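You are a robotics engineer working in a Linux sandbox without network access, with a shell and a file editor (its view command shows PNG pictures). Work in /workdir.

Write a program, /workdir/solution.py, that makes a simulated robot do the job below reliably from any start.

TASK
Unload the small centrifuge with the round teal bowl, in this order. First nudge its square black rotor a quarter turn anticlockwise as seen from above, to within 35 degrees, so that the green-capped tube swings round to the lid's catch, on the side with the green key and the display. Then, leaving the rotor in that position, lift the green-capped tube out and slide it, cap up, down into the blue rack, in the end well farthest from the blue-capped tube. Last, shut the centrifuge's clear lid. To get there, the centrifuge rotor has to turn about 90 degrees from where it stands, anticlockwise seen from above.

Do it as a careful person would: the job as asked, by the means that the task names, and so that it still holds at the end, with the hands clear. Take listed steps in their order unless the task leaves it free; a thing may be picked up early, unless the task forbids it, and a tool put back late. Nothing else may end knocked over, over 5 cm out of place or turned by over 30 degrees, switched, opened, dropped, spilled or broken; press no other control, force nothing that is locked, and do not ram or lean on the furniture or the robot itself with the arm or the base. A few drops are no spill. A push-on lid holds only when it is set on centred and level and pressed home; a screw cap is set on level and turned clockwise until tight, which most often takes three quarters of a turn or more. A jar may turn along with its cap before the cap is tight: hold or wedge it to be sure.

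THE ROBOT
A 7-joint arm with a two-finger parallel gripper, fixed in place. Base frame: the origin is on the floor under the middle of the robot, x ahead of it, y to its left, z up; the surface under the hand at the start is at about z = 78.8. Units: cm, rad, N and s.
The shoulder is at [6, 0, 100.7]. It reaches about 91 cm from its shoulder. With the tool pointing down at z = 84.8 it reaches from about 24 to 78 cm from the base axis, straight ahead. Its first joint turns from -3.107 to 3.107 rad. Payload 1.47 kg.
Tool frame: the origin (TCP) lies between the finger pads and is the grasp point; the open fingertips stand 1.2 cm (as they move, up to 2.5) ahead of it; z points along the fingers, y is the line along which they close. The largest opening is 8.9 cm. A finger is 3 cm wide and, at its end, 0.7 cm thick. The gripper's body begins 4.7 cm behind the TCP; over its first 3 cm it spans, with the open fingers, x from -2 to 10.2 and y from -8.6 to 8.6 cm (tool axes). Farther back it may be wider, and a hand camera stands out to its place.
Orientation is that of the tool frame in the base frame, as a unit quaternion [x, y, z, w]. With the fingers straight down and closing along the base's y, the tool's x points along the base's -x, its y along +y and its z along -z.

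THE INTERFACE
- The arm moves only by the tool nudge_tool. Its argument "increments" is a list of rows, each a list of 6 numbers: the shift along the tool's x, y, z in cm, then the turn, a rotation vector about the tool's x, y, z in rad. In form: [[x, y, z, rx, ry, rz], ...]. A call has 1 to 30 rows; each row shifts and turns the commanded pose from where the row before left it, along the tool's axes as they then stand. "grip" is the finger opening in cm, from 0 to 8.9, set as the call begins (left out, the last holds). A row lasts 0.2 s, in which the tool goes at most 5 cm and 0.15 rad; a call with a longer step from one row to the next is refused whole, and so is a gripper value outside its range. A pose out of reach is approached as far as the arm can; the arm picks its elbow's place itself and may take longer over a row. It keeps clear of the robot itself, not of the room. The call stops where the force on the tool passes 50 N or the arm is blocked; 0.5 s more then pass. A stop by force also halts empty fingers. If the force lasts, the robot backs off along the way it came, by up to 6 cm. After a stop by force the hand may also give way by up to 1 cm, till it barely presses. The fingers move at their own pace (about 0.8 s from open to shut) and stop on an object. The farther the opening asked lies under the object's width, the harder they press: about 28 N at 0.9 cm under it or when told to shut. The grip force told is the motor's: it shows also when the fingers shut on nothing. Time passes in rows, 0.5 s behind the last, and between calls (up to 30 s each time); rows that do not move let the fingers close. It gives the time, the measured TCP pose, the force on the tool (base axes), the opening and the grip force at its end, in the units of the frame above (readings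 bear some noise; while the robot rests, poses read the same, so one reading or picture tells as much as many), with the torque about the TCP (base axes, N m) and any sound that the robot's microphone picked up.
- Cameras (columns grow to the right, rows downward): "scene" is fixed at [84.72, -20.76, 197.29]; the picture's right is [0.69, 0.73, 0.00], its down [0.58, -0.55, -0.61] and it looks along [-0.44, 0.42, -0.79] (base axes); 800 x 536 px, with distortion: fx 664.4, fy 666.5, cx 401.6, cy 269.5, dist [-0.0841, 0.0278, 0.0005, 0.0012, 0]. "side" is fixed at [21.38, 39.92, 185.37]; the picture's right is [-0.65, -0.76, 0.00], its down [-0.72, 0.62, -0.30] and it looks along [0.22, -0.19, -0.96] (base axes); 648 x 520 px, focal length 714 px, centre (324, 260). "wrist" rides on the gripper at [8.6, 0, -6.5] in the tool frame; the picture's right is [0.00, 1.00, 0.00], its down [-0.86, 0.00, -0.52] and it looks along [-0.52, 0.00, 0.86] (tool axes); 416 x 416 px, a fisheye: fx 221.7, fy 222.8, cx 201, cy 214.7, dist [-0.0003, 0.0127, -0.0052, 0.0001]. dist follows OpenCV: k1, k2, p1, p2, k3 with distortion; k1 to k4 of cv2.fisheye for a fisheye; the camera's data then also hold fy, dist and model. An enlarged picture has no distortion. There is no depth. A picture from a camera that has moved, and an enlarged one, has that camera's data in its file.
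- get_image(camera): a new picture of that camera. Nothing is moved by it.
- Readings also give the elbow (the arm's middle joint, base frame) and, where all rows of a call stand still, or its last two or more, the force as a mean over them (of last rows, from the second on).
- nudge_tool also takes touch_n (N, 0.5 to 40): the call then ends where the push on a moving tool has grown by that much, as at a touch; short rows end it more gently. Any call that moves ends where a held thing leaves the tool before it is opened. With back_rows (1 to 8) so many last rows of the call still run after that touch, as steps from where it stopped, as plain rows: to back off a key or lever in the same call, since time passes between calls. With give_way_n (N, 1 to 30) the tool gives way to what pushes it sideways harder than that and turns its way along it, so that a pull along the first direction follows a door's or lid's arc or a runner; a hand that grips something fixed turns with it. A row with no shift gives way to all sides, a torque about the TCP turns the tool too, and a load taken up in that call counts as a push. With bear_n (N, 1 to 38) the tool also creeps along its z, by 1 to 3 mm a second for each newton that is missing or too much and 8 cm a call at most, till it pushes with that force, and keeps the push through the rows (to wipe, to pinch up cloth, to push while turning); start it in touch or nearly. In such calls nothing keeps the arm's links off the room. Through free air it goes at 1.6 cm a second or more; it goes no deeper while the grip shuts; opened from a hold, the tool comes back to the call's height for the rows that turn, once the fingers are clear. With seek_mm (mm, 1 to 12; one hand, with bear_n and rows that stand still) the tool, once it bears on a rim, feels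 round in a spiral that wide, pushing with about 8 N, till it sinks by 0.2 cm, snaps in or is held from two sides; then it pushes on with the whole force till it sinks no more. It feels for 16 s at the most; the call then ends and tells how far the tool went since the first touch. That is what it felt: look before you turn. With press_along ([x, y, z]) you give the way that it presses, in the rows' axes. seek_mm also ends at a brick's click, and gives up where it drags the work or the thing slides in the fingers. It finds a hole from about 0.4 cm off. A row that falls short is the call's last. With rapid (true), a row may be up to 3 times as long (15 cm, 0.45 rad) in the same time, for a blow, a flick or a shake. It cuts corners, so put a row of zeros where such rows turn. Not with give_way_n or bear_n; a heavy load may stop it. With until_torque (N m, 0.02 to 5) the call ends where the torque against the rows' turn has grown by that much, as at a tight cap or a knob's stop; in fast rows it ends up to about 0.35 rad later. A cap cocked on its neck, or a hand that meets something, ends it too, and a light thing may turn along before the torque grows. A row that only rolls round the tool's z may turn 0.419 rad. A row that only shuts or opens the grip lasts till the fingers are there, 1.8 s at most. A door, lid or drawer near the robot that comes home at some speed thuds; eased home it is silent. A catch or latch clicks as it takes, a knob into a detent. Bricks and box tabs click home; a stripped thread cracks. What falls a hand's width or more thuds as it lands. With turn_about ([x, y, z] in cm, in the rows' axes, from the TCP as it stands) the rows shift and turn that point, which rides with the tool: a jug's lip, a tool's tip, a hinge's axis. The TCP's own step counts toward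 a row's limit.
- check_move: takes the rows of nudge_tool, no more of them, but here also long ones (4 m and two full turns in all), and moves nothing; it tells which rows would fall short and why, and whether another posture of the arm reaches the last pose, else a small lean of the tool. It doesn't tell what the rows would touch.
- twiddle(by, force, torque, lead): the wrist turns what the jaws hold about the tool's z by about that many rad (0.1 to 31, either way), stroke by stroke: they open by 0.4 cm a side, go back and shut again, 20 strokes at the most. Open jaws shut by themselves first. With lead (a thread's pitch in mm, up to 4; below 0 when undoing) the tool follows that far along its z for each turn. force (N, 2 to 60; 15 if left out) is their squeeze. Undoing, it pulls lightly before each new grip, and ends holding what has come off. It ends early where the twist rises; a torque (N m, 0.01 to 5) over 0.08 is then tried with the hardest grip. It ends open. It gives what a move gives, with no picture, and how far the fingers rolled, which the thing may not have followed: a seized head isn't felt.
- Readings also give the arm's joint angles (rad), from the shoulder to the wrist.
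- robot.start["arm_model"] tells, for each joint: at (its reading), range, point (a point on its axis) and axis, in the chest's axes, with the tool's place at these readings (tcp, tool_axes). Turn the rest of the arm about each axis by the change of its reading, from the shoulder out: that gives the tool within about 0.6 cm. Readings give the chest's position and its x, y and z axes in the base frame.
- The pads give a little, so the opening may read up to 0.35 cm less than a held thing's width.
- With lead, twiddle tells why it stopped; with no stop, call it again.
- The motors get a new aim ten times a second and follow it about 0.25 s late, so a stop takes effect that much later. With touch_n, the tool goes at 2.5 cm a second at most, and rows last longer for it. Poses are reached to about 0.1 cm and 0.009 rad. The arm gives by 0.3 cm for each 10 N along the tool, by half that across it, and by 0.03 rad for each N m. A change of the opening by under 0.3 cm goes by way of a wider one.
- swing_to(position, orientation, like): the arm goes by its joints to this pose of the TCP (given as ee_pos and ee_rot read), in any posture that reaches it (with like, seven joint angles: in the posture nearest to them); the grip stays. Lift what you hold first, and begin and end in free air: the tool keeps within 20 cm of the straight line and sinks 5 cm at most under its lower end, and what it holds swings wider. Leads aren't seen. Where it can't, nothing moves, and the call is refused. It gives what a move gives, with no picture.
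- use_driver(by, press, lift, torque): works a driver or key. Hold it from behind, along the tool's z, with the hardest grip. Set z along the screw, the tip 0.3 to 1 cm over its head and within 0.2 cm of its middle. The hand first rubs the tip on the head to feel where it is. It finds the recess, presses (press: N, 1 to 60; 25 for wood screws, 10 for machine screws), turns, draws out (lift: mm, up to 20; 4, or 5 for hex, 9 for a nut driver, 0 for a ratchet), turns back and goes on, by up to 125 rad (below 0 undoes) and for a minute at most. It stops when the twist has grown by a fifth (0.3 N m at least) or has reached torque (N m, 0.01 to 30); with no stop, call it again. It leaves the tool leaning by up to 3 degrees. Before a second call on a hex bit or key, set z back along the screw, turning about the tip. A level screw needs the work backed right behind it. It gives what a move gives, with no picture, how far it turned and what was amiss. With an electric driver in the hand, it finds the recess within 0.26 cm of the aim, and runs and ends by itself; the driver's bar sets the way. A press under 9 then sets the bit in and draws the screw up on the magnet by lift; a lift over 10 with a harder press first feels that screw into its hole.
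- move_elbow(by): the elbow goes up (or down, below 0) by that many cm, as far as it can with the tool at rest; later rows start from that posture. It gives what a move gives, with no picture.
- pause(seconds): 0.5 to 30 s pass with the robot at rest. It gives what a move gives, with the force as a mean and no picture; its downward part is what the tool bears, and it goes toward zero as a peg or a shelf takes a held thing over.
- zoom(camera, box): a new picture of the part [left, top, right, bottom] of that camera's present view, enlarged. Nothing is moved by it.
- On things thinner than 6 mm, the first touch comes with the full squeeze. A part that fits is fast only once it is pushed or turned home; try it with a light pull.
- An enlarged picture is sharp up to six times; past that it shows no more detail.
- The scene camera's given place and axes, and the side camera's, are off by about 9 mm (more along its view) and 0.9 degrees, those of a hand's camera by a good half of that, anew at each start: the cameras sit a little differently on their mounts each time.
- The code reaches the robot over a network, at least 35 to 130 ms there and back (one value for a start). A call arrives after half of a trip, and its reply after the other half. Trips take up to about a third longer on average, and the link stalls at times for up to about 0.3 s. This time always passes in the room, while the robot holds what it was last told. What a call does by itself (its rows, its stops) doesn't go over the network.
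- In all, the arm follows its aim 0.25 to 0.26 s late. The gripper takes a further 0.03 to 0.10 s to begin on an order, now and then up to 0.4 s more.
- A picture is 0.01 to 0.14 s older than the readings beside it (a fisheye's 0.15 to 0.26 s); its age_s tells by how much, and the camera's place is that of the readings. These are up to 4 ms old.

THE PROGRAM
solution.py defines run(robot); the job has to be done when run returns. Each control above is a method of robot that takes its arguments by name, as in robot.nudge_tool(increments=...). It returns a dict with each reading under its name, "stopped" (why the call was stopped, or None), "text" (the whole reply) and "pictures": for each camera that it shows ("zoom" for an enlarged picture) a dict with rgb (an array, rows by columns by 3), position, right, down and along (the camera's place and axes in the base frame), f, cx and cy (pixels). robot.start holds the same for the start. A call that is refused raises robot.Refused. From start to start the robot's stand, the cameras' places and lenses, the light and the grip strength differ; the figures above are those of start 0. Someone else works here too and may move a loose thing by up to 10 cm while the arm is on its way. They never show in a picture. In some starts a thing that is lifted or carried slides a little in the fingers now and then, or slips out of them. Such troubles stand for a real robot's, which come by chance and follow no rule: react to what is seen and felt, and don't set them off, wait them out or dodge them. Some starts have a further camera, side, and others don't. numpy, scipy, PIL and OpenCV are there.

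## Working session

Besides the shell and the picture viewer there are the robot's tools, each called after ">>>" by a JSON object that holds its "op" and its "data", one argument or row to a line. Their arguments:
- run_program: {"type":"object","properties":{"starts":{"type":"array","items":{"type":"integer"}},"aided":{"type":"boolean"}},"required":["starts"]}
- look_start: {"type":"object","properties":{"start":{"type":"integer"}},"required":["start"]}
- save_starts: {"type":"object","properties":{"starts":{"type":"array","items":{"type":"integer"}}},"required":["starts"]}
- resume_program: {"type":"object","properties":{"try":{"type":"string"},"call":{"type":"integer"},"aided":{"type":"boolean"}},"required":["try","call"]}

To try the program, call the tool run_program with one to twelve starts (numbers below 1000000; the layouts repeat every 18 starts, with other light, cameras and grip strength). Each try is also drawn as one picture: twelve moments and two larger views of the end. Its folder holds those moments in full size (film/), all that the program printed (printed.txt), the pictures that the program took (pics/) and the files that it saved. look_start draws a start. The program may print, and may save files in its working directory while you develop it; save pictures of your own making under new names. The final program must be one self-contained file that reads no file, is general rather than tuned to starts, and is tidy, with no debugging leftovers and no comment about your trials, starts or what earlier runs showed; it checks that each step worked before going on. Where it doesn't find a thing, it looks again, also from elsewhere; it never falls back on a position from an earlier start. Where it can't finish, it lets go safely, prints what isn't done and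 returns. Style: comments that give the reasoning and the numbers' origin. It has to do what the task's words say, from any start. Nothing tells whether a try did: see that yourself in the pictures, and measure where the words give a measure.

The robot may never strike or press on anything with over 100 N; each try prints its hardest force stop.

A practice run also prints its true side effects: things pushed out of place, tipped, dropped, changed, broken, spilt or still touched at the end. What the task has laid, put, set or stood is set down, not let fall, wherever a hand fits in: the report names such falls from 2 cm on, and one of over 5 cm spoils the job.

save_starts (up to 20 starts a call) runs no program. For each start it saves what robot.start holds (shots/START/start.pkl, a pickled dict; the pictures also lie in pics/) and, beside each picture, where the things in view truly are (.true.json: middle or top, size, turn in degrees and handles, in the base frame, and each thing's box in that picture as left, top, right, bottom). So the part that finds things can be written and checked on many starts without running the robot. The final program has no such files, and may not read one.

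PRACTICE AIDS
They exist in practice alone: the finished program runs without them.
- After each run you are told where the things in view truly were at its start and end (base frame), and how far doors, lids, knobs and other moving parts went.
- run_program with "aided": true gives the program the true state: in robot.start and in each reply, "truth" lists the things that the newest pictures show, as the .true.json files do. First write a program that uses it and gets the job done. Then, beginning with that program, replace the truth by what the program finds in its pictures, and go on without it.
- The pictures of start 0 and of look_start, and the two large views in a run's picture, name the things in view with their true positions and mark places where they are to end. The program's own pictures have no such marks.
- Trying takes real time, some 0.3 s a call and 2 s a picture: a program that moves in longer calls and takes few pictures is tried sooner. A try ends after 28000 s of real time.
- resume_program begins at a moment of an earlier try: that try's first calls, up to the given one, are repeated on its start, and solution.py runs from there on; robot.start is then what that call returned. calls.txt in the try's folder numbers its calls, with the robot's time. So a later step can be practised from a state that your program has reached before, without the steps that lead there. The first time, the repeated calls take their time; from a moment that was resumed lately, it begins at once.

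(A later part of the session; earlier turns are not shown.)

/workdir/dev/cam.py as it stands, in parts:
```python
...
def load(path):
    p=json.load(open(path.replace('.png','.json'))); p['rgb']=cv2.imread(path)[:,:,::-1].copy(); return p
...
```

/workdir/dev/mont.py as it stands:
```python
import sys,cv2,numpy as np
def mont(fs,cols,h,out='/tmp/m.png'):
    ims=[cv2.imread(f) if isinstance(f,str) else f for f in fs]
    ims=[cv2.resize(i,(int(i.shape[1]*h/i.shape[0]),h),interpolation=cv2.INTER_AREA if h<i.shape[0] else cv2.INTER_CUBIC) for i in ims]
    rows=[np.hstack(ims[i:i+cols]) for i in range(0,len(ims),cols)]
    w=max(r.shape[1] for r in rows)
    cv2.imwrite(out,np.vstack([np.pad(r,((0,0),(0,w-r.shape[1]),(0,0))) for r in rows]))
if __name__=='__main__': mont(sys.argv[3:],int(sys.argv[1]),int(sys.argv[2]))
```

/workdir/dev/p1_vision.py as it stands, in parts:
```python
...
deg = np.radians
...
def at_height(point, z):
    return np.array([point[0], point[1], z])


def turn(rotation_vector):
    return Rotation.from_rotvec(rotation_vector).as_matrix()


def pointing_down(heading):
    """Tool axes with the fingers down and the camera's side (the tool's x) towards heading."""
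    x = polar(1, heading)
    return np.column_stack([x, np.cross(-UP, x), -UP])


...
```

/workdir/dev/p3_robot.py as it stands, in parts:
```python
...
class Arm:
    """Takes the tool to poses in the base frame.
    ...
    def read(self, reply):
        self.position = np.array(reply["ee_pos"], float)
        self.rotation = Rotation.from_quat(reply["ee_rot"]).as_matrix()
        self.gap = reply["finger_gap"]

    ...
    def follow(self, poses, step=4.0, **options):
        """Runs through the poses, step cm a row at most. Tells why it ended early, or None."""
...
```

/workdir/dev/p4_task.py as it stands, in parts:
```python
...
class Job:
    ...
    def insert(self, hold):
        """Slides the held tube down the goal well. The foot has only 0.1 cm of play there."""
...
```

>>> {"op": "run_program", "data": {
  "starts": [1,2,3]
}}

```text
start 1: the program ran to its end; ended at 247 s after 188 calls; force stops 0; side effects: none; picture: runs/010_start1/film.png
truly, at the start (base frame, cm): centrifuge rotor middle [37.5, 44.6, 85.8], turned to 45.0 degrees (shut 0.0, open 360.0); sample tube middle [35.4, 46.7, 86.9], turned -45.0 degrees; blue rack fourth well top [55.8, 26.2, 79.2], turned -45.0 degrees; centrifuge lid middle [43.2, 50.3, 99.6], turned to 98.8 degrees (shut 0.0, open 100.0); tube cap middle [35.4, 46.7, 89.3], turned -45.0 degrees
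truly, at the end (base frame, cm): centrifuge rotor middle [37.5, 44.6, 85.8], turned to 134.4 degrees (shut 0.0, open 360.0); sample tube middle [56.0, 26.3, 82.0], turned -2.0 degrees; blue rack fourth well top [55.9, 26.3, 79.2], turned -44.0 degrees; centrifuge lid middle [37.1, 44.2, 91.5], turned to -0.0 degrees (shut 0.0, open 100.0); centrifuge start key middle [33.7, 35.7, 83.5], slid to -0.0 (shut 0.0, open 0.2); tube cap middle [50.3, 31.7, 84.4], turned -44.0 degrees; mini centrifuge middle [36.3, 43.4, 85.2], turned -45.0 degrees; sample tube middle [50.3, 31.7, 82.0], turned -44.0 degrees; tube cap middle [56.0, 26.3, 84.4], turned -2.0 degrees; blue tube rack middle [53.1, 29.0, 80.4], turned -44.0 degrees; mini centrifuge cord middle [36.2, 55.0, 80.2]; mini centrifuge plug middle [38.1, 60.8, 80.9], turned -46.0 degrees; tube cap middle [68.3, 49.5, 85.7], turned -75.0 degrees; narrow tube rack middle [51.7, 61.4, 82.0], turned -45.0 degrees; tube cap middle [69.9, 51.1, 85.7], turned -50.0 degrees
truly, parts that move: centrifuge rotor turns from 0 (shut) to 360 (open) degrees: 45 at the start, 45 to 134.9 on the way, 134.4 at the end; centrifuge lid turns from 0 (shut) to 100 (open) degrees: 98.8 at the start, -0 to 98.9 on the way, -0 at the end; centrifuge start key slides from 0 (shut) to 2 (open) mm: -0 at the start, -0 to -0 on the way, -0 at the end; side clamp switch turns from 0 (shut) to 24 (open) degrees: -0 at the start, -0 to -0 on the way, -0 at the end; tube clamp switch turns from 0 (shut) to 24 (open) degrees: -0 at the start, -0 to -0 on the way, -0 at the end; clamp jaw slides from 0 (shut) to 7 (open) mm: -0 at the start, -0 to -0 on the way, -0 at the end
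survey 3 [37.24 43.75 87.69] 0.001
survey 3 [37.31 44.64 87.76] 0.009
survey 3 [37.43 44.58 87.81] 0.008
rotor [226.  135.1  90.9]
touch 90.15
rotor [ 226.   -135.38    1.38]
hold [ 0.14 -0.06  0.53] [-0.1  -0.06  6.32]
rack 3 [55.83 26.27 82.  ] 135.265 0.003
rack 2 [55.76 26.18 82.  ] 135.072 0.0
hold [ 0.14 -0.06  0.52] [ 0.12 -0.09  6.33]
insert [0. 0. 0.] [ 0.02  0.   -0.36] depth 0.043
hold [ 0.14 -0.06  0.52] [-0.05 -0.06  6.32]
rack 2 [55.75 26.2  82.  ] 135.131 0.003
hold [ 0.14 -0.06  0.52] [ 0.13 -0.08  6.32]
insert [0. 0. 0.] [ 0.03  0.03 -0.55] depth 0.02
hold [ 0.14 -0.06  0.52] [-0.03 -0.06  6.32]
rack 2 [55.76 26.2  82.  ] 135.223 0.003
hold [ 0.14 -0.06  0.52] [ 0.13 -0.08  6.33]
insert [0.1 0.  0. ] [ 0.13  0.02 -0.25] depth 0.025
hold [ 0.14 -0.06  0.52] [-0.03 -0.06  6.32]
rack 2 [55.74 26.21 82.  ] 135.149 0.004
hold [ 0.14 -0.06  0.52] [ 0.13 -0.07  6.33]
insert [-0.1  0.   0. ] [-0.1  -0.01 -0.56] depth 0.056
hold [ 0.14 -0.06  0.52] [-0.03 -0.06  6.32]
rack 2 [55.74 26.2  82.  ] 135.162 0.003
hold [ 0.13 -0.06  0.52] [ 0.13 -0.07  6.33]
insert [0.05 0.09 0.  ] [ 0.04  0.12 -0.44] depth 0.036
hold [ 0.14 -0.06  0.52] [-0.03 -0.06  6.32]
rack 2 [55.79 26.19 82.  ] 135.282 0.002
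hold [ 0.16 -0.06  0.51] [ 0.14 -0.07  6.31]
insert [-0.05 -0.09  0.  ] [-0.05 -0.11 -0.3 ] depth 0.013
hold [ 0.14 -0.06  0.52] [-0.03 -0.06  6.32]
rack 2 [55.79 26.2  82.  ] 135.134 0.0
hold [ 0.13 -0.06  0.52] [ 0.13 -0.06  6.33]
insert [-0.05  0.09  0.  ] [-0.02  0.1  -0.43] depth 0.046
hold [ 0.13 -0.06  0.52] [-0.04 -0.06  6.32]
rack 2 [55.76 26.2  82.  ] 135.228 0.003
hold [ 0.13 -0.06  0.52] [ 0.13 -0.06  6.33]
insert [ 0.05 -0.09  0.  ] [ 0.03 -0.06 -0.49] depth 0.096
hold [ 0.14 -0.06  0.52] [-0.03 -0.06  6.32]
rack 2 [55.78 26.22 82.  ] 135.171 0.001
hold [ 0.13 -0.06  0.52] [ 0.13 -0.06  6.33]
insert [0.2 0.  0. ] [ 0.19 -0.03 -0.38] depth 0.036
hold [ 0.13 -0.06  0.52] [-0.04 -0.06  6.32]
rack 2 [55.76 26.21 82.  ] 135.311 0.005
hold [ 0.13 -0.06  0.52] [ 0.13 -0.06  6.33]
insert [-0.2  0.   0. ] [-0.14  0.1  -0.45] depth 2.846
hold [ 0.13 -0.06  0.52] [-0.04 -0.06  6.32]
rack 2 [55.92 26.27 82.  ] 135.89 0.002
seated [0.01 0.01 0.  ]
lid None [32.74 39.76 96.24]
lid touch True 6.67

start 2: the program ran to its end; ended at 131 s after 94 calls; force stops 0; side effects: none; picture: runs/010_start2/film.png
truly, at the start (base frame, cm): centrifuge rotor middle [33.9, 41.1, 85.8], turned to 45.0 degrees (shut 0.0, open 360.0); sample tube middle [31.8, 43.1, 86.9], turned -45.0 degrees; blue rack fourth well top [52.2, 22.7, 79.2], turned -45.0 degrees; centrifuge lid middle [39.7, 46.8, 99.6], turned to 98.8 degrees (shut 0.0, open 100.0); tube cap middle [31.8, 43.1, 89.3], turned -45.0 degrees; centrifuge start key middle [30.1, 32.1, 83.5], slid to -0.0 (shut 0.0, open 0.2); tube cap middle [46.7, 28.2, 84.4], turned -45.0 degrees; mini centrifuge middle [32.8, 39.9, 85.2], turned -45.0 degrees; sample tube middle [46.7, 28.2, 82.0], turned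 -45.0 degrees
truly, at the end (base frame, cm): centrifuge rotor middle [33.9, 41.0, 85.8], turned to 133.0 degrees (shut 0.0, open 360.0); sample tube middle [52.3, 22.8, 82.0], turned -5.0 degrees; blue rack fourth well top [52.2, 22.7, 79.2], turned -45.0 degrees; centrifuge lid middle [33.6, 40.7, 91.5], turned to -0.0 degrees (shut 0.0, open 100.0); centrifuge start key middle [30.1, 32.1, 83.5], slid to -0.0 (shut 0.0, open 0.2); mini centrifuge middle [32.8, 39.9, 85.2], turned -45.0 degrees; tube cap middle [46.7, 28.2, 84.4], turned -45.0 degrees; sample tube middle [46.7, 28.2, 82.0], turned -45.0 degrees; tube cap middle [52.3, 22.8, 84.4], turned -5.0 degrees; mini centrifuge cord middle [32.6, 51.5, 80.2]; blue tube rack middle [49.5, 25.5, 80.4], turned -45.0 degrees; mini centrifuge plug middle [34.6, 57.3, 80.9], turned -46.0 degrees; narrow tube rack middle [48.1, 57.9, 82.0], turned -45.0 degrees; side clamp switch middle [24.0, 62.1, 82.4], turned to -0.0 degrees (shut 0.0, open 24.0); tube cap middle [64.7, 46.0, 85.7], turned -75.0 degrees
truly, parts that move: centrifuge rotor turns from 0 (shut) to 360 (open) degrees: 45 at the start, 45 to 133.5 on the way, 133 at the end; centrifuge lid turns from 0 (shut) to 100 (open) degrees: 98.8 at the start, -0 to 98.9 on the way, -0 at the end; centrifuge start key slides from 0 (shut) to 2 (open) mm: -0 at the start, -0 to -0 on the way, -0 at the end; side clamp switch turns from 0 (shut) to 24 (open) degrees: -0 at the start, -0 to -0 on the way, -0 at the end; tube clamp switch turns from 0 (shut) to 24 (open) degrees: -0 at the start, -0 to -0 on the way, -0 at the end; clamp jaw slides from 0 (shut) to 7 (open) mm: -0 at the start, -0 to -0 on the way, -0 at the end
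survey 3 [33.33 41.49 87.44] 0.001
survey 3 [33.9  41.08 87.34] 0.009
survey 3 [33.93 41.05 87.29] 0.007
rotor [225.5  134.98  90.52]
touch 90.15
rotor [ 225.5  -137.06    2.56]
hold [0.05 0.03 0.53] [-0.21  0.03  6.32]
rack 3 [52.23 22.68 82.  ] 134.872 0.008
rack 2 [52.2  22.76 82.  ] 134.902 0.003
hold [0.06 0.04 0.51] [0.06 0.04 6.31]
insert [0. 0. 0.] [-0.03 -0.01 -0.39] depth 2.82
hold [0.04 0.04 0.52] [-0.13  0.04  6.32]
rack 2 [52.27 22.73 82.  ] 134.861 0.003
seated [0.01 0.06 0.  ]
lid None [28.72 35.9  96.3 ]
lid touch True 6.62
Not done: shut the lid (no camera shows the centrifuge).

start 3: the program ran to its end; ended at 166 s after 133 calls; force stops 0; side effects: none; picture: runs/010_start3/film.png
truly, at the start (base frame, cm): centrifuge rotor middle [37.5, 37.5, 85.8], turned to 45.0 degrees (shut 0.0, open 360.0); sample tube middle [35.4, 39.6, 86.9], turned -45.0 degrees; blue rack fourth well top [55.8, 19.2, 79.2], turned -45.0 degrees; centrifuge lid middle [43.2, 43.3, 99.6], turned to 98.8 degrees (shut 0.0, open 100.0)
truly, at the end (base frame, cm): centrifuge rotor middle [37.5, 37.5, 85.8], turned to 136.7 degrees (shut 0.0, open 360.0); sample tube middle [55.7, 19.2, 82.0], turned 3.0 degrees; blue rack fourth well top [55.7, 19.2, 79.2], turned -45.0 degrees; centrifuge lid middle [37.1, 37.2, 91.5], turned to -0.0 degrees (shut 0.0, open 100.0); centrifuge start key middle [33.6, 28.6, 83.5], slid to -0.0 (shut 0.0, open 0.2); tube cap middle [50.2, 24.7, 84.4], turned -45.0 degrees; mini centrifuge middle [36.3, 36.4, 85.2], turned -45.0 degrees; sample tube middle [50.2, 24.7, 82.0], turned -45.0 degrees; tube cap middle [55.7, 19.2, 84.4], turned 3.0 degrees; blue tube rack middle [53.0, 21.9, 80.4], turned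 -45.0 degrees; mini centrifuge cord middle [36.2, 47.9, 80.2]; mini centrifuge plug middle [38.1, 53.7, 80.9], turned -46.0 degrees; narrow tube rack middle [51.7, 54.4, 82.0], turned -45.0 degrees; tube cap middle [68.2, 42.4, 85.7], turned -75.0 degrees
truly, parts that move: centrifuge rotor turns from 0 (shut) to 360 (open) degrees: 45 at the start, 45 to 136.7 on the way, 136.7 at the end; centrifuge lid turns from 0 (shut) to 100 (open) degrees: 98.8 at the start, -0 to 98.9 on the way, -0 at the end; centrifuge start key slides from 0 (shut) to 2 (open) mm: -0 at the start, -0 to -0 on the way, -0 at the end; side clamp switch turns from 0 (shut) to 24 (open) degrees: -0 at the start, -0 to -0 on the way, -0 at the end; tube clamp switch turns from 0 (shut) to 24 (open) degrees: -0 at the start, -0 to -0 on the way, -0 at the end; clamp jaw slides from 0 (shut) to 7 (open) mm: -0 at the start, -0 to -0 on the way, -0 at the end
survey 3 [37.56 37.72 87.55] 0.009
survey 3 [37.51 37.61 87.47] 0.006
survey 3 [37.45 37.54 87.49] 0.015
rotor [225.   135.21  89.79]
touch 90.14
rotor [ 225.   -135.12    0.12]
hold [-0.13  0.01  0.62] [-0.44  0.01  6.41]
rack 3 [55.8  19.23 81.99] 135.382 0.006
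rack 2 [55.72 19.18 81.99] 135.221 0.007
hold [-0.16  0.    0.63] [-0.16 -0.04  6.44]
insert [0. 0. 0.] [ 0.01  0.01 -0.28] depth 2.937
hold [-0.15  0.    0.62] [-0.32  0.    6.41]
rack 2 [55.71 19.19 81.99] 135.048 0.006
seated [-0.07  0.07  0.  ]
lid None [32.8  32.21 96.63]
lid touch True 6.65
Not done: shut the lid (no camera shows the centrifuge).
```

```bash
cd /workdir; cat runs/010_start1/calls.txt | sed -n 35,75p | tr '\n' ';'; ls runs/010_start1/pics | grep png | tr '\n' ' '
```

```text
35 52.2 s nudge_tool;36 53.4 s nudge_tool;37 53.4 s zoom;38 54.6 s get_image;39 57.0 s nudge_tool;40 58.2 s nudge_tool;41 61.1 s nudge_tool;42 61.2 s get_image;43 61.3 s zoom;44 63.9 s nudge_tool;45 63.9 s zoom;46 64.0 s zoom;47 66.5 s nudge_tool;48 67.6 s nudge_tool;49 68.8 s nudge_tool;50 69.9 s nudge_tool;51 72.0 s nudge_tool;52 72.1 s zoom;53 74.7 s nudge_tool;54 75.8 s nudge_tool;55 75.9 s zoom;56 75.9 s zoom;57 78.3 s nudge_tool;58 79.5 s nudge_tool;59 80.7 s nudge_tool;60 81.8 s nudge_tool;61 83.0 s nudge_tool;62 84.2 s nudge_tool;63 85.3 s nudge_tool;64 87.8 s nudge_tool;65 87.8 s zoom;66 90.4 s nudge_tool;67 91.6 s nudge_tool;68 91.6 s zoom;69 91.7 s zoom;70 94.2 s nudge_tool;71 95.3 s nudge_tool;72 96.5 s nudge_tool;73 98.4 s nudge_tool;74 98.4 s zoom;75 101.1 s nudge_tool;000_scene.png 000_side.png 000_wrist.png 001_scene.png 004_wrist.png 005_zoom.png 006_zoom.png 013_zoom.png 018_zoom.png 019_zoom.png 032_zoom.png 033_zoom.png 046_zoom.png 047_scene.png 052_wrist.png 053_zoom.png 055_zoom.png 056_zoom.png 064_zoom.png 067_zoom.png 068_zoom.png 079_zoom.png 083_zoom.png 084_zoom.png 090_zoom.png 095_zoom.png 096_zoom.png 104_zoom.png 108_zoom.png 109_zoom.png 118_zoom.png 123_zoom.png 124_zoom.png 130_zoom.png 134_zoom.png 135_zoom.png 140_zoom.png 144_zoom.png 145_zoom.png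 152_zoom.png 156_zoom.png 157_zoom.png 167_zoom.png 171_zoom.png 172_zoom.png 187_zoom.png 191_zoom.png 192_zoom.png 193_scene.png 194_side.png 199_wrist.png 200_zoom.png 201_zoom.png 210_scene.png 215_wrist.png 218_wrist.png 219_zoom.png 
```

```bash
cd /workdir; python3 - <<'E'
import sys; sys.path.insert(0,'dev')
from mont import *
P='runs/010_start1/pics/%03d_zoom.png'
ims=[cv2.imread(P%i) for i in (55,56,64,79,90,104,118,130,140,152,167,187)]
print(ims[2].shape)
h=ims[2].shape[0]
ims=ims[:2]+[i[int(h*.02):int(h*.42),int(h*.3):int(h*.7)] for i in ims[2:]]
mont(ims,4,450)
E
cat runs/010_start1/pics/064_zoom.json
```

```text
(416, 416, 3)
{"position": [47.81, 29.05, 94.85], "right": [0.3393, 0.9405, 0.0169], "down": [0.8106, -0.3014, 0.5021], "along": [0.4774, -0.1567, -0.8646], "f": 554.6, "cx": 214.1, "cy": 65.1, "age_s": 0.185}
```

View /tmp/m.png

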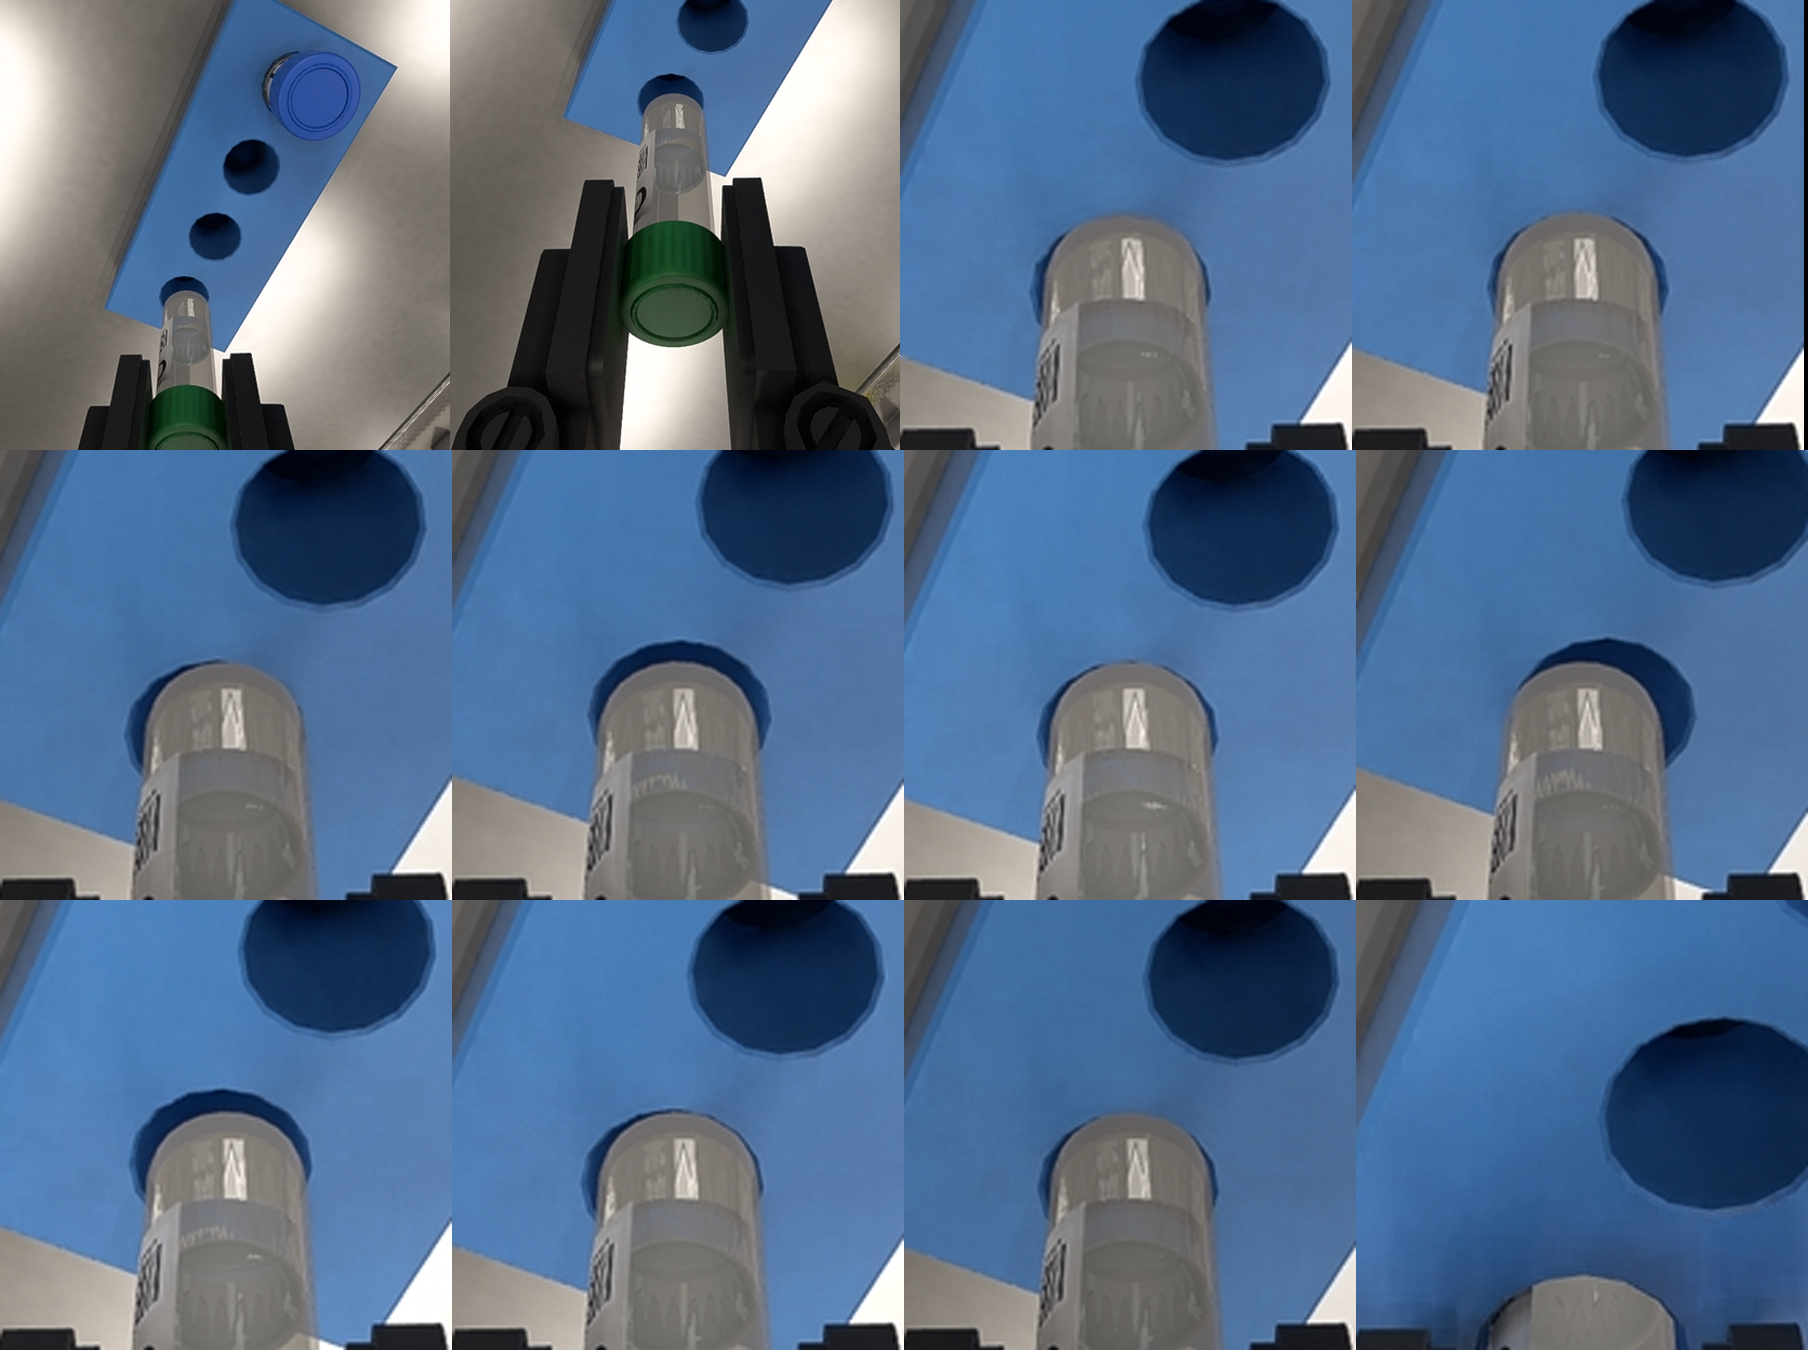

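```bash
cd /workdir; python3 - <<'E'
import json,numpy as np
np.set_printoptions(precision=2,suppress=True)
A=np.array([[0,1,0],[-.857,0,-.515],[-.515,0,.857]])
def tool(i):
    j=json.load(open('runs/010_start1/pics/%03d_zoom.json'%i)); ax=np.array([j[k] for k in('right','down','along')])
    return np.array(j['position']),ax
j=json.load(open('runs/010_start1/pics/000_wrist.json')); ax0=np.array([j[k] for k in('right','down','along')])
import pickle
s=pickle.load(open('shots/1/start.pkl','rb')); R0=np.diag([-1.,1,-1]); A=ax0@R0; off=R0.T@(np.array(j['position'])-s['ee_pos']); print(A,off)
H=np.array([[-.94,.342,0],[.342,.94,0],[0,0,-1]])
aims=[(.02,0),(.03,.03),(.13,.02),(-.1,-.01),(.04,.12),(-.05,-.11),(-.02,.1),(.03,-.06),(.19,-.03),(-.14,.1)]
wells=[(55.76,26.18),(55.75,26.2),(55.76,26.2),(55.74,26.21),(55.74,26.2),(55.79,26.19),(55.79,26.2),(55.76,26.2),(55.78,26.22),(55.76,26.21)]
for i,a,w in zip((64,79,90,104,118,130,140,152,167,187),aims,wells):
    p,ax=tool(i); R=np.linalg.solve(A,ax).T; tcp=p-R@off; foot=tcp+R@[.13,-.07,6.33]
    print(i,'aimed',(H@[w[0]-55.76,w[1]-26.2,0])[:2]+a,'after',H@(foot-[55.76,26.2,82]),'tilt',100*(H@R[:,2])[:2])
E
```

```text
[[ 0.    1.   -0.  ]
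 [-0.86  0.   -0.52]
 [-0.52  0.    0.86]] [ 8.55  0.06 -6.4 ]
64 aimed [ 0.01 -0.02] after [0.26 0.06 0.03] tilt [1.82 1.6 ]
79 aimed [0.04 0.03] after [0.19 0.03 0.  ] tilt [1.08 0.51]
90 aimed [0.13 0.02] after [0.15 0.11 0.04] tilt [0.48 0.79]
104 aimed [-0.08 -0.01] after [-0.08 -0.01  0.03] tilt [-0.52 -0.06]
118 aimed [0.06 0.11] after [0.18 0.04 0.02] tilt [-0.07  1.89]
130 aimed [-0.08 -0.11] after [-0.08 -0.21  0.01] tilt [0.13 0.16]
140 aimed [-0.05  0.11] after [-0.08  0.04  0.03] tilt [0.01 0.31]
152 aimed [ 0.03 -0.06] after [0.11 0.07 0.08] tilt [-0.45 -0.44]
167 aimed [ 0.18 -0.  ] after [0.2  0.05 0.02] tilt [ 0.14 -0.41]
187 aimed [-0.14  0.11] after [-0.15  0.09  2.85] tilt [0.23 0.85]
```

```bash
cd /workdir; cat dev/p1_vision.py dev/p2_tube.py dev/p3_robot.py > solution.py; cat >> solution.py <<'E'
import pickle
def run(robot):
    arm=Arm(robot); R=pointing_down(deg(160)); P=np.array([55.8,19.2,95.]); L=[]
    arm.follow([(at_height(P,115),R),(P,R)])
    def rec(tag,p,Q,**kw):
        rows=[r for r,_ in arm.rows([(p,Q)],kw.pop('step',4))]
        rep=robot.nudge_tool(increments=rows,**kw); arm.read(rep); arm.aim=(p,Q)
        L.append(dict(tag=tag,aim=p,aimR=Q,p=arm.position,R=arm.rotation,q=rep['joint angles'],quat=rep['ee_rot']))
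    rng=np.random.default_rng(0)
    for i in range(6): rec('still',P,R)
    for i in range(80): rec('rand',P+rng.uniform(-.2,.2,3),R)
    for i in range(8):
        rec('away',P+rng.uniform(-2,2,3),R); rec('back',P,R)
    for i in range(25): rec('z',P-[0,0,.05*i],R)
    rec('back',P,R)
    for i in range(25): rec('zt',P-[0,0,.05*i],R,touch_n=2.5)
    rec('back',P,R)
    for i in range(50): rec('rot',P,turn(rng.uniform(-.02,.02,3))@R)
    pickle.dump(L,open('L.pkl','wb')); print(L[0])
E
```

```text
(no output)
```

>>> {"op": "run_program", "data": {
  "starts": [0],
  "aided": true
}}

```text
start 0: the program ran to its end; ended at 261 s after 205 calls; force stops 0; side effects: none; picture: runs/011_start0/film.png
truly, at the start (base frame, cm): centrifuge rotor middle [37.5, 37.5, 85.8], turned to 45.0 degrees (shut 0.0, open 360.0); blue rack fourth well top [55.8, 19.2, 79.2], turned -45.0 degrees; centrifuge lid middle [43.2, 43.3, 99.6], turned to 98.8 degrees (shut 0.0, open 100.0)
truly, at the end (base frame, cm): centrifuge rotor middle [37.5, 37.5, 85.8], turned to 45.0 degrees (shut 0.0, open 360.0); blue rack fourth well top [55.8, 19.2, 79.2], turned -45.0 degrees; centrifuge lid middle [43.2, 43.3, 99.6], turned to 98.8 degrees (shut 0.0, open 100.0); tube cap middle [50.3, 24.7, 84.4], turned -45.0 degrees; blue tube rack middle [53.0, 21.9, 80.4], turned -45.0 degrees; centrifuge start key middle [33.7, 28.6, 83.5], slid to -0.0 (shut 0.0, open 0.2); tube cap middle [68.3, 42.4, 85.7], turned -75.0 degrees; mini centrifuge middle [36.3, 36.4, 85.2], turned -45.0 degrees; sample tube middle [68.3, 42.4, 83.3], turned -75.0 degrees; clamp jaw middle [73.8, 39.1, 83.7], slid to -0.0 (shut 0.0, open 0.7); clamp jaw middle [76.1, 36.9,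 83.7], slid to -0.0 (shut 0.0, open 0.7); tube cap middle [35.4, 39.6, 89.3], turned -45.0 degrees; tube cap middle [69.9, 44.1, 85.7], turned -50.0 degrees; sample tube middle [69.9, 44.1, 83.3], turned -50.0 degrees; tube cap middle [71.6, 45.7, 85.7], turned -25.0 degrees; sample tube middle [71.6, 45.7, 83.3], turned -25.0 degrees
truly, parts that move: centrifuge rotor turns from 0 (shut) to 360 (open) degrees: 45 at the start, 45 to 45 on the way, 45 at the end; centrifuge lid turns from 0 (shut) to 100 (open) degrees: 98.8 at the start, 98.8 to 98.8 on the way, 98.8 at the end; centrifuge start key slides from 0 (shut) to 2 (open) mm: -0 at the start, -0 to -0 on the way, -0 at the end; clamp jaw slides from 0 (shut) to 7 (open) mm: -0 at the start, -0 to -0 on the way, -0 at the end
{'tag': 'still', 'aim': array([55.8, 19.2, 95. ]), 'aimR': array([[-0.93969262,  0.34202014, -0.        ],
       [ 0.34202014,  0.93969262, -0.        ],
       [ 0.        , -0.        , -1.        ]]), 'p': array([55.8 , 19.16, 95.08]), 'R': array([[-0.93947063,  0.34260264, -0.00428583],
       [ 0.34261064,  0.93947662, -0.00127336],
       [ 0.00359018, -0.00266465, -0.99999001]]), 'q': [1.187, 0.356, -0.935, 1.794, 0.312, 1.154, -2.642], 'quat': [0.174, 0.985, -0.001, -0.002]}
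```

```bash
cd /workdir; python3 - <<'E'
import pickle,numpy as np
from scipy.spatial.transform import Rotation as Ro
np.set_printoptions(precision=2,suppress=True,linewidth=200)
L=pickle.load(open('runs/011_start0/L.pkl','rb')); P=np.array([55.8,19.2,95.])
for tag in('still','back','z','zt'):
    E=[e for e in L if e['tag']==tag]; print(tag); print(np.array([[*(e['p']-P),*(100*Ro.from_matrix(e['R']@e['aimR'].T).as_rotvec())] for e in E]).T)
E=[e for e in L if e['tag']=='rand']; A=np.array([e['aim']-P for e in E]); M=np.array([e['p']-P for e in E]); print((M-A).mean(0),(M-A).std(0),abs(M-A).max(0))
print(np.array([100*Ro.from_matrix(e['R']@e['aimR'].T).as_rotvec() for e in E]).std(0))
E2=[e for e in L if e['tag']=='rot']; A2=np.array([100*Ro.from_matrix(e['aimR']@L[0]['aimR'].T).as_rotvec() for e in E2]); M2=np.array([100*Ro.from_matrix(e['R']@L[0]['aimR'].T).as_rotvec() for e in E2]); print((M2-A2).mean(0),(M2-A2).std(0),np.array([e['p']-P for e in E2]).std(0))
import matplotlib; matplotlib.use('Agg'); import matplotlib.pyplot as plt
f,ax=plt.subplots(2,3,figsize=(15,10))
for k,(i,j) in enumerate(((0,1),(0,2),(1,2))):
    ax[0,k].plot(M[:,i],M[:,j],'o'); [ax[0,k].plot([a[i],m[i]],[a[j],m[j]],'k-',lw=.3) for a,m in zip(A,M)]
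    ax[1,k].plot(M2[:,i],M2[:,j],'o'); [ax[1,k].plot([a[i],m[i]],[a[j],m[j]],'k-',lw=.3) for a,m in zip(A2,M2)]
plt.tight_layout(); plt.savefig('/tmp/m.png',dpi=80)
E
```

```text
still
[[ 0.   -0.01 -0.01 -0.01 -0.01 -0.01]
 [-0.04 -0.04 -0.04 -0.04 -0.04 -0.04]
 [ 0.08  0.08  0.08  0.08  0.08  0.08]
 [-0.13 -0.13 -0.13 -0.13 -0.13 -0.13]
 [ 0.43  0.43  0.43  0.43  0.43  0.43]
 [-0.06 -0.06 -0.06 -0.06 -0.06 -0.06]]
back
[[-0.04 -0.03 -0.02 -0.03 -0.09 -0.03 -0.06 -0.07  0.02 -0.01]
 [ 0.01 -0.02 -0.02 -0.06 -0.11 -0.08 -0.01 -0.08 -0.04 -0.07]
 [ 0.1   0.16  0.07  0.09  0.17  0.18  0.18  0.16  0.18  0.12]
 [-0.13 -0.13 -0.13 -0.16 -0.16 -0.16 -0.16 -0.16 -0.16 -0.16]
 [ 0.43  0.43  0.43  0.23  0.23  0.23  0.23  0.23  0.23  0.23]
 [-0.06 -0.06 -0.06 -0.06 -0.06 -0.06 -0.06 -0.06 -0.06 -0.06]]
z
[[-0.08 -0.07 -0.07 -0.07 -0.07 -0.07 -0.06 -0.06 -0.06 -0.06  0.    0.   -0.01 -0.03 -0.02 -0.02  0.    0.   -0.02 -0.02 -0.02 -0.01 -0.04 -0.03 -0.02]
 [-0.07 -0.09 -0.09 -0.09 -0.08 -0.09 -0.11 -0.1  -0.09 -0.09  0.    0.    0.    0.    0.    0.   -0.01 -0.02 -0.1  -0.09 -0.11 -0.11 -0.11 -0.11 -0.11]
 [ 0.14  0.04  0.05 -0.09 -0.08 -0.08 -0.18 -0.17 -0.29 -0.29 -0.35 -0.36 -0.48 -0.57 -0.56 -0.56 -0.66 -0.78 -0.78 -0.77 -0.88 -0.87 -1.   -0.99 -1.08]
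 [-0.16 -0.16 -0.16 -0.16 -0.16 -0.16 -0.16 -0.16 -0.16 -0.16 -0.16 -0.16 -0.16 -0.16 -0.16 -0.16 -0.16 -0.16 -0.16 -0.16 -0.16 -0.16 -0.16 -0.16 -0.16]
 [ 0.23  0.23  0.23  0.23  0.23  0.23  0.23  0.23  0.23  0.23  0.23  0.23  0.23  0.23  0.23  0.23  0.23  0.23  0.23  0.23  0.23  0.23  0.23  0.23  0.23]
 [-0.06 -0.06 -0.06 -0.06 -0.06 -0.06 -0.06 -0.06 -0.06 -0.06 -0.06 -0.06 -0.06 -0.06 -0.06 -0.06 -0.06 -0.06 -0.06 -0.06 -0.06 -0.06 -0.06 -0.06 -0.06]]
zt
[[ 0.02  0.02  0.02  0.    0.01  0.01  0.02  0.03  0.04  0.    0.    0.02  0.02  0.01  0.02  0.    0.    0.01  0.01  0.02  0.03  0.03  0.04  0.02  0.02]
 [-0.04 -0.03 -0.03 -0.04 -0.03 -0.05 -0.04 -0.05 -0.05 -0.05 -0.05 -0.03 -0.03 -0.04 -0.04 -0.05 -0.05 -0.05 -0.05 -0.06 -0.06 -0.04 -0.04 -0.05 -0.05]
 [ 0.16  0.16  0.05 -0.04 -0.03 -0.15 -0.14 -0.23 -0.22 -0.33 -0.32 -0.46 -0.45 -0.56 -0.55 -0.66 -0.75 -0.74 -0.74 -0.86 -0.85 -0.96 -0.95 -1.05 -1.04]
 [-0.16 -0.16 -0.16 -0.16 -0.16 -0.16 -0.16 -0.16 -0.16 -0.16 -0.16 -0.16 -0.16 -0.16 -0.16 -0.16 -0.16 -0.16 -0.16 -0.16 -0.16 -0.16 -0.16 -0.16 -0.16]
 [ 0.23  0.23  0.23  0.23  0.23  0.23  0.23  0.23  0.23  0.23  0.23  0.23  0.23  0.23  0.23  0.23  0.23  0.23  0.23  0.23  0.23  0.23  0.23  0.23  0.23]
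 [-0.06 -0.06 -0.06 -0.06 -0.06 -0.06 -0.06 -0.06 -0.06 -0.06 -0.06 -0.06 -0.06 -0.06 -0.06 -0.06 -0.06 -0.06 -0.06 -0.06 -0.06 -0.06 -0.06 -0.06 -0.06]]
[-0.   -0.04  0.09] [0.04 0.03 0.04] [0.08 0.13 0.18]
[0.1  0.03 0.  ]
[ 0.04 -0.06 -0.11] [0.25 0.24 0.25] [0.02 0.02 0.03]Traceback (most recent call last):
  File "<stdin>", line 10, in <module>
ModuleNotFoundError: No module named 'matplotlib'
```

View /tmp/m.png

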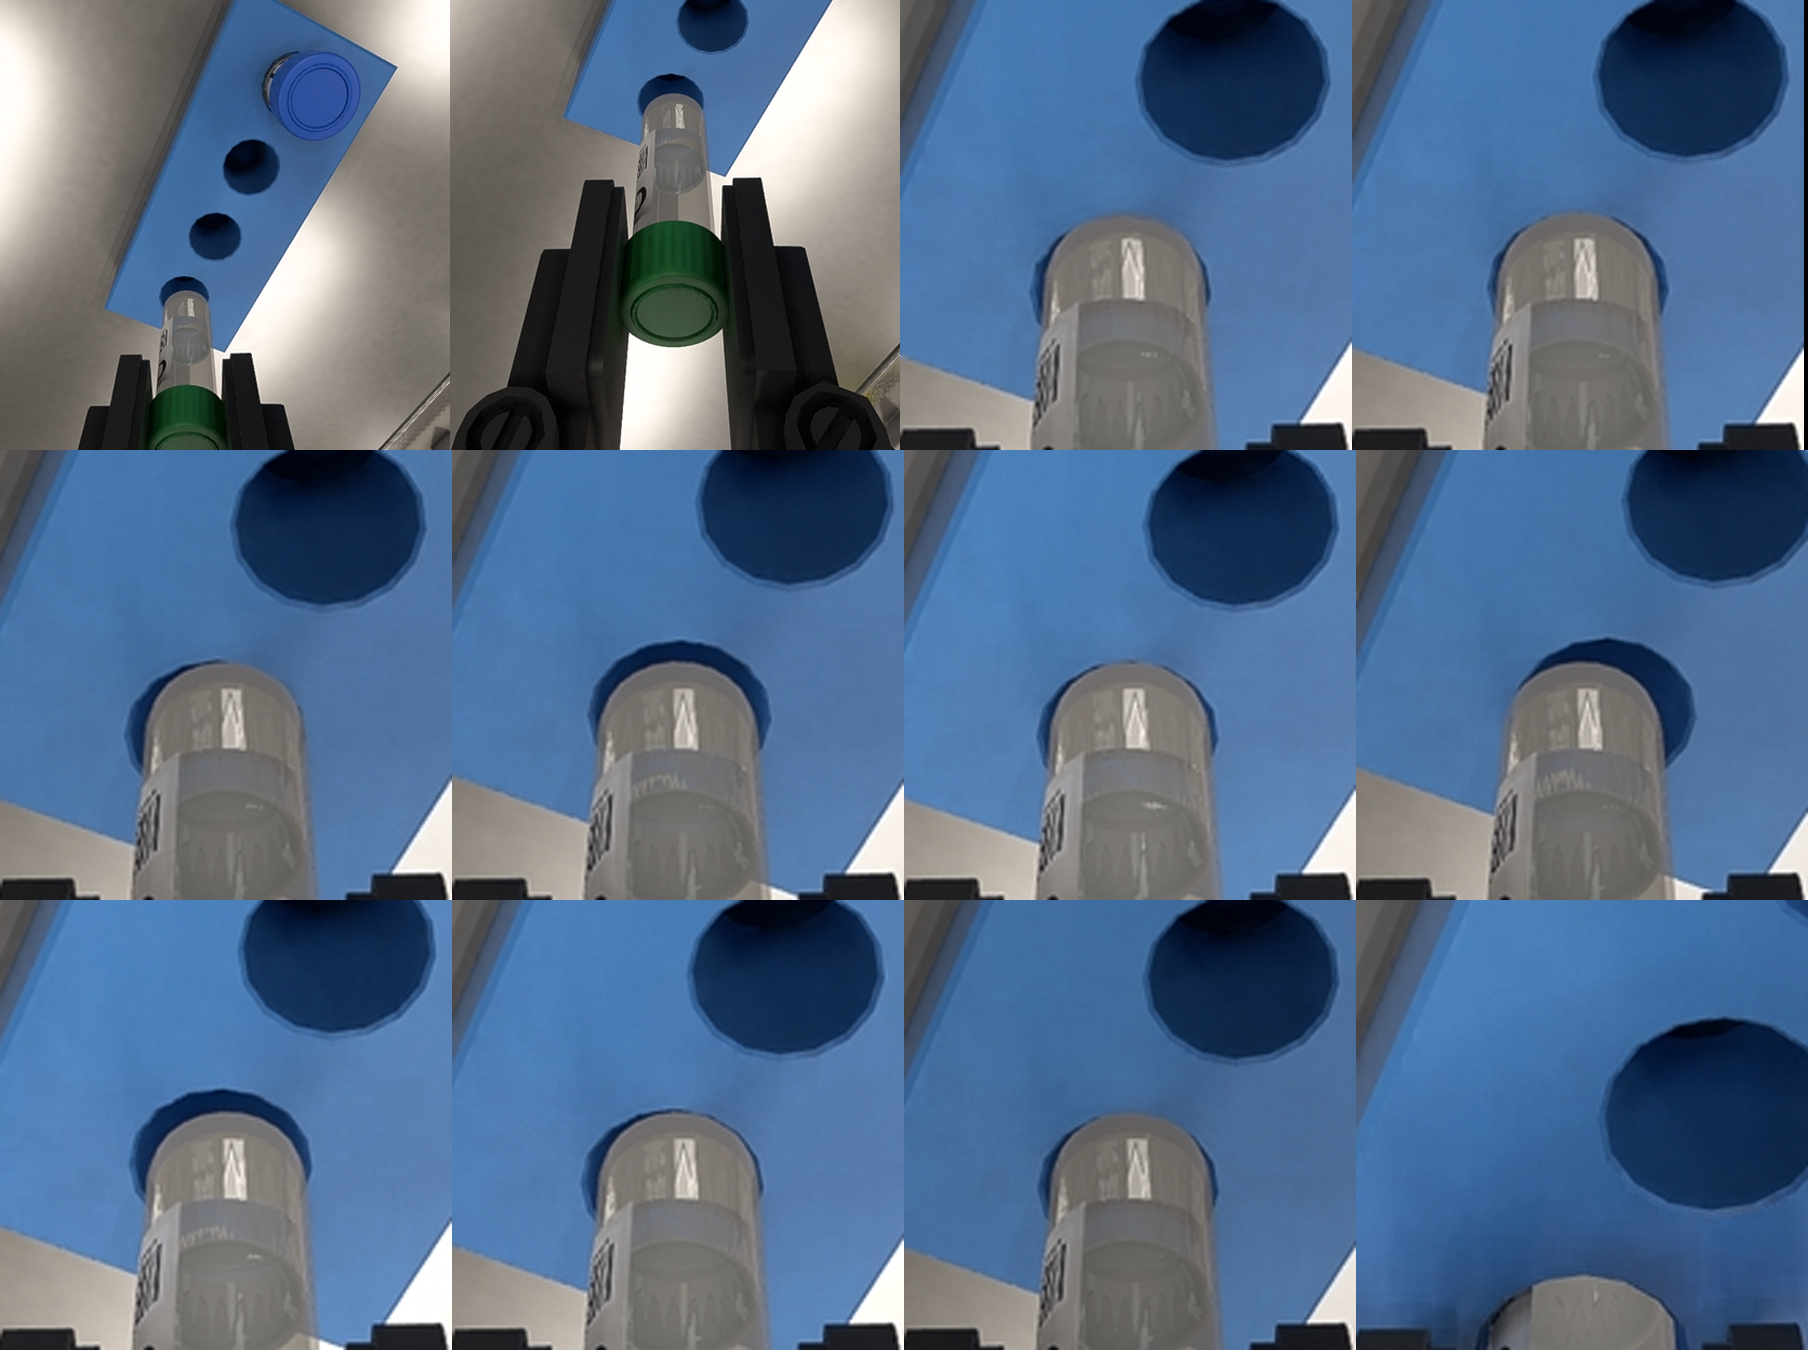

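```bash
cd /workdir; python3 - <<'E'
import pickle,numpy as np,cv2
from scipy.spatial.transform import Rotation as Ro
np.set_printoptions(precision=2,suppress=True,linewidth=200)
L=pickle.load(open('runs/011_start0/L.pkl','rb')); P=np.array([55.8,19.2,95.])
E=[e for e in L if e['tag']=='rand']; A=np.array([e['aim']-P for e in E]); M=np.array([e['p']-P for e in E])
E2=[e for e in L if e['tag']=='rot']; A2=np.array([100*Ro.from_matrix(e['aimR']@L[0]['aimR'].T).as_rotvec() for e in E2]); M2=np.array([100*Ro.from_matrix(e['R']@L[0]['aimR'].T).as_rotvec() for e in E2])
def pl(X,s):
    im=np.full((500,500,3),255,np.uint8); cv2.line(im,(250,0),(250,500),(200,200,200)); cv2.line(im,(0,250),(500,250),(200,200,200))
    for x,y in X: cv2.circle(im,(int(250+x*s),int(250-y*s)),3,(0,0,200),-1)
    cv2.rectangle(im,(0,0),(499,499),0); return im
D=np.diff(M,axis=0); D2=np.diff(M2,axis=0)
cv2.imwrite('/tmp/m.png',np.vstack([np.hstack([pl(M[:,:2],700),pl(D[:,:2],500),pl(D[:,1:],500),pl((M-A)[:,:2],1500)]),np.hstack([pl(M2[:,:2],70),pl(D2[:,:2],50),pl(D2[:,1:],50),pl((M2-A2)[:,:2],150)])]))
E
```

```text
(no output)
```

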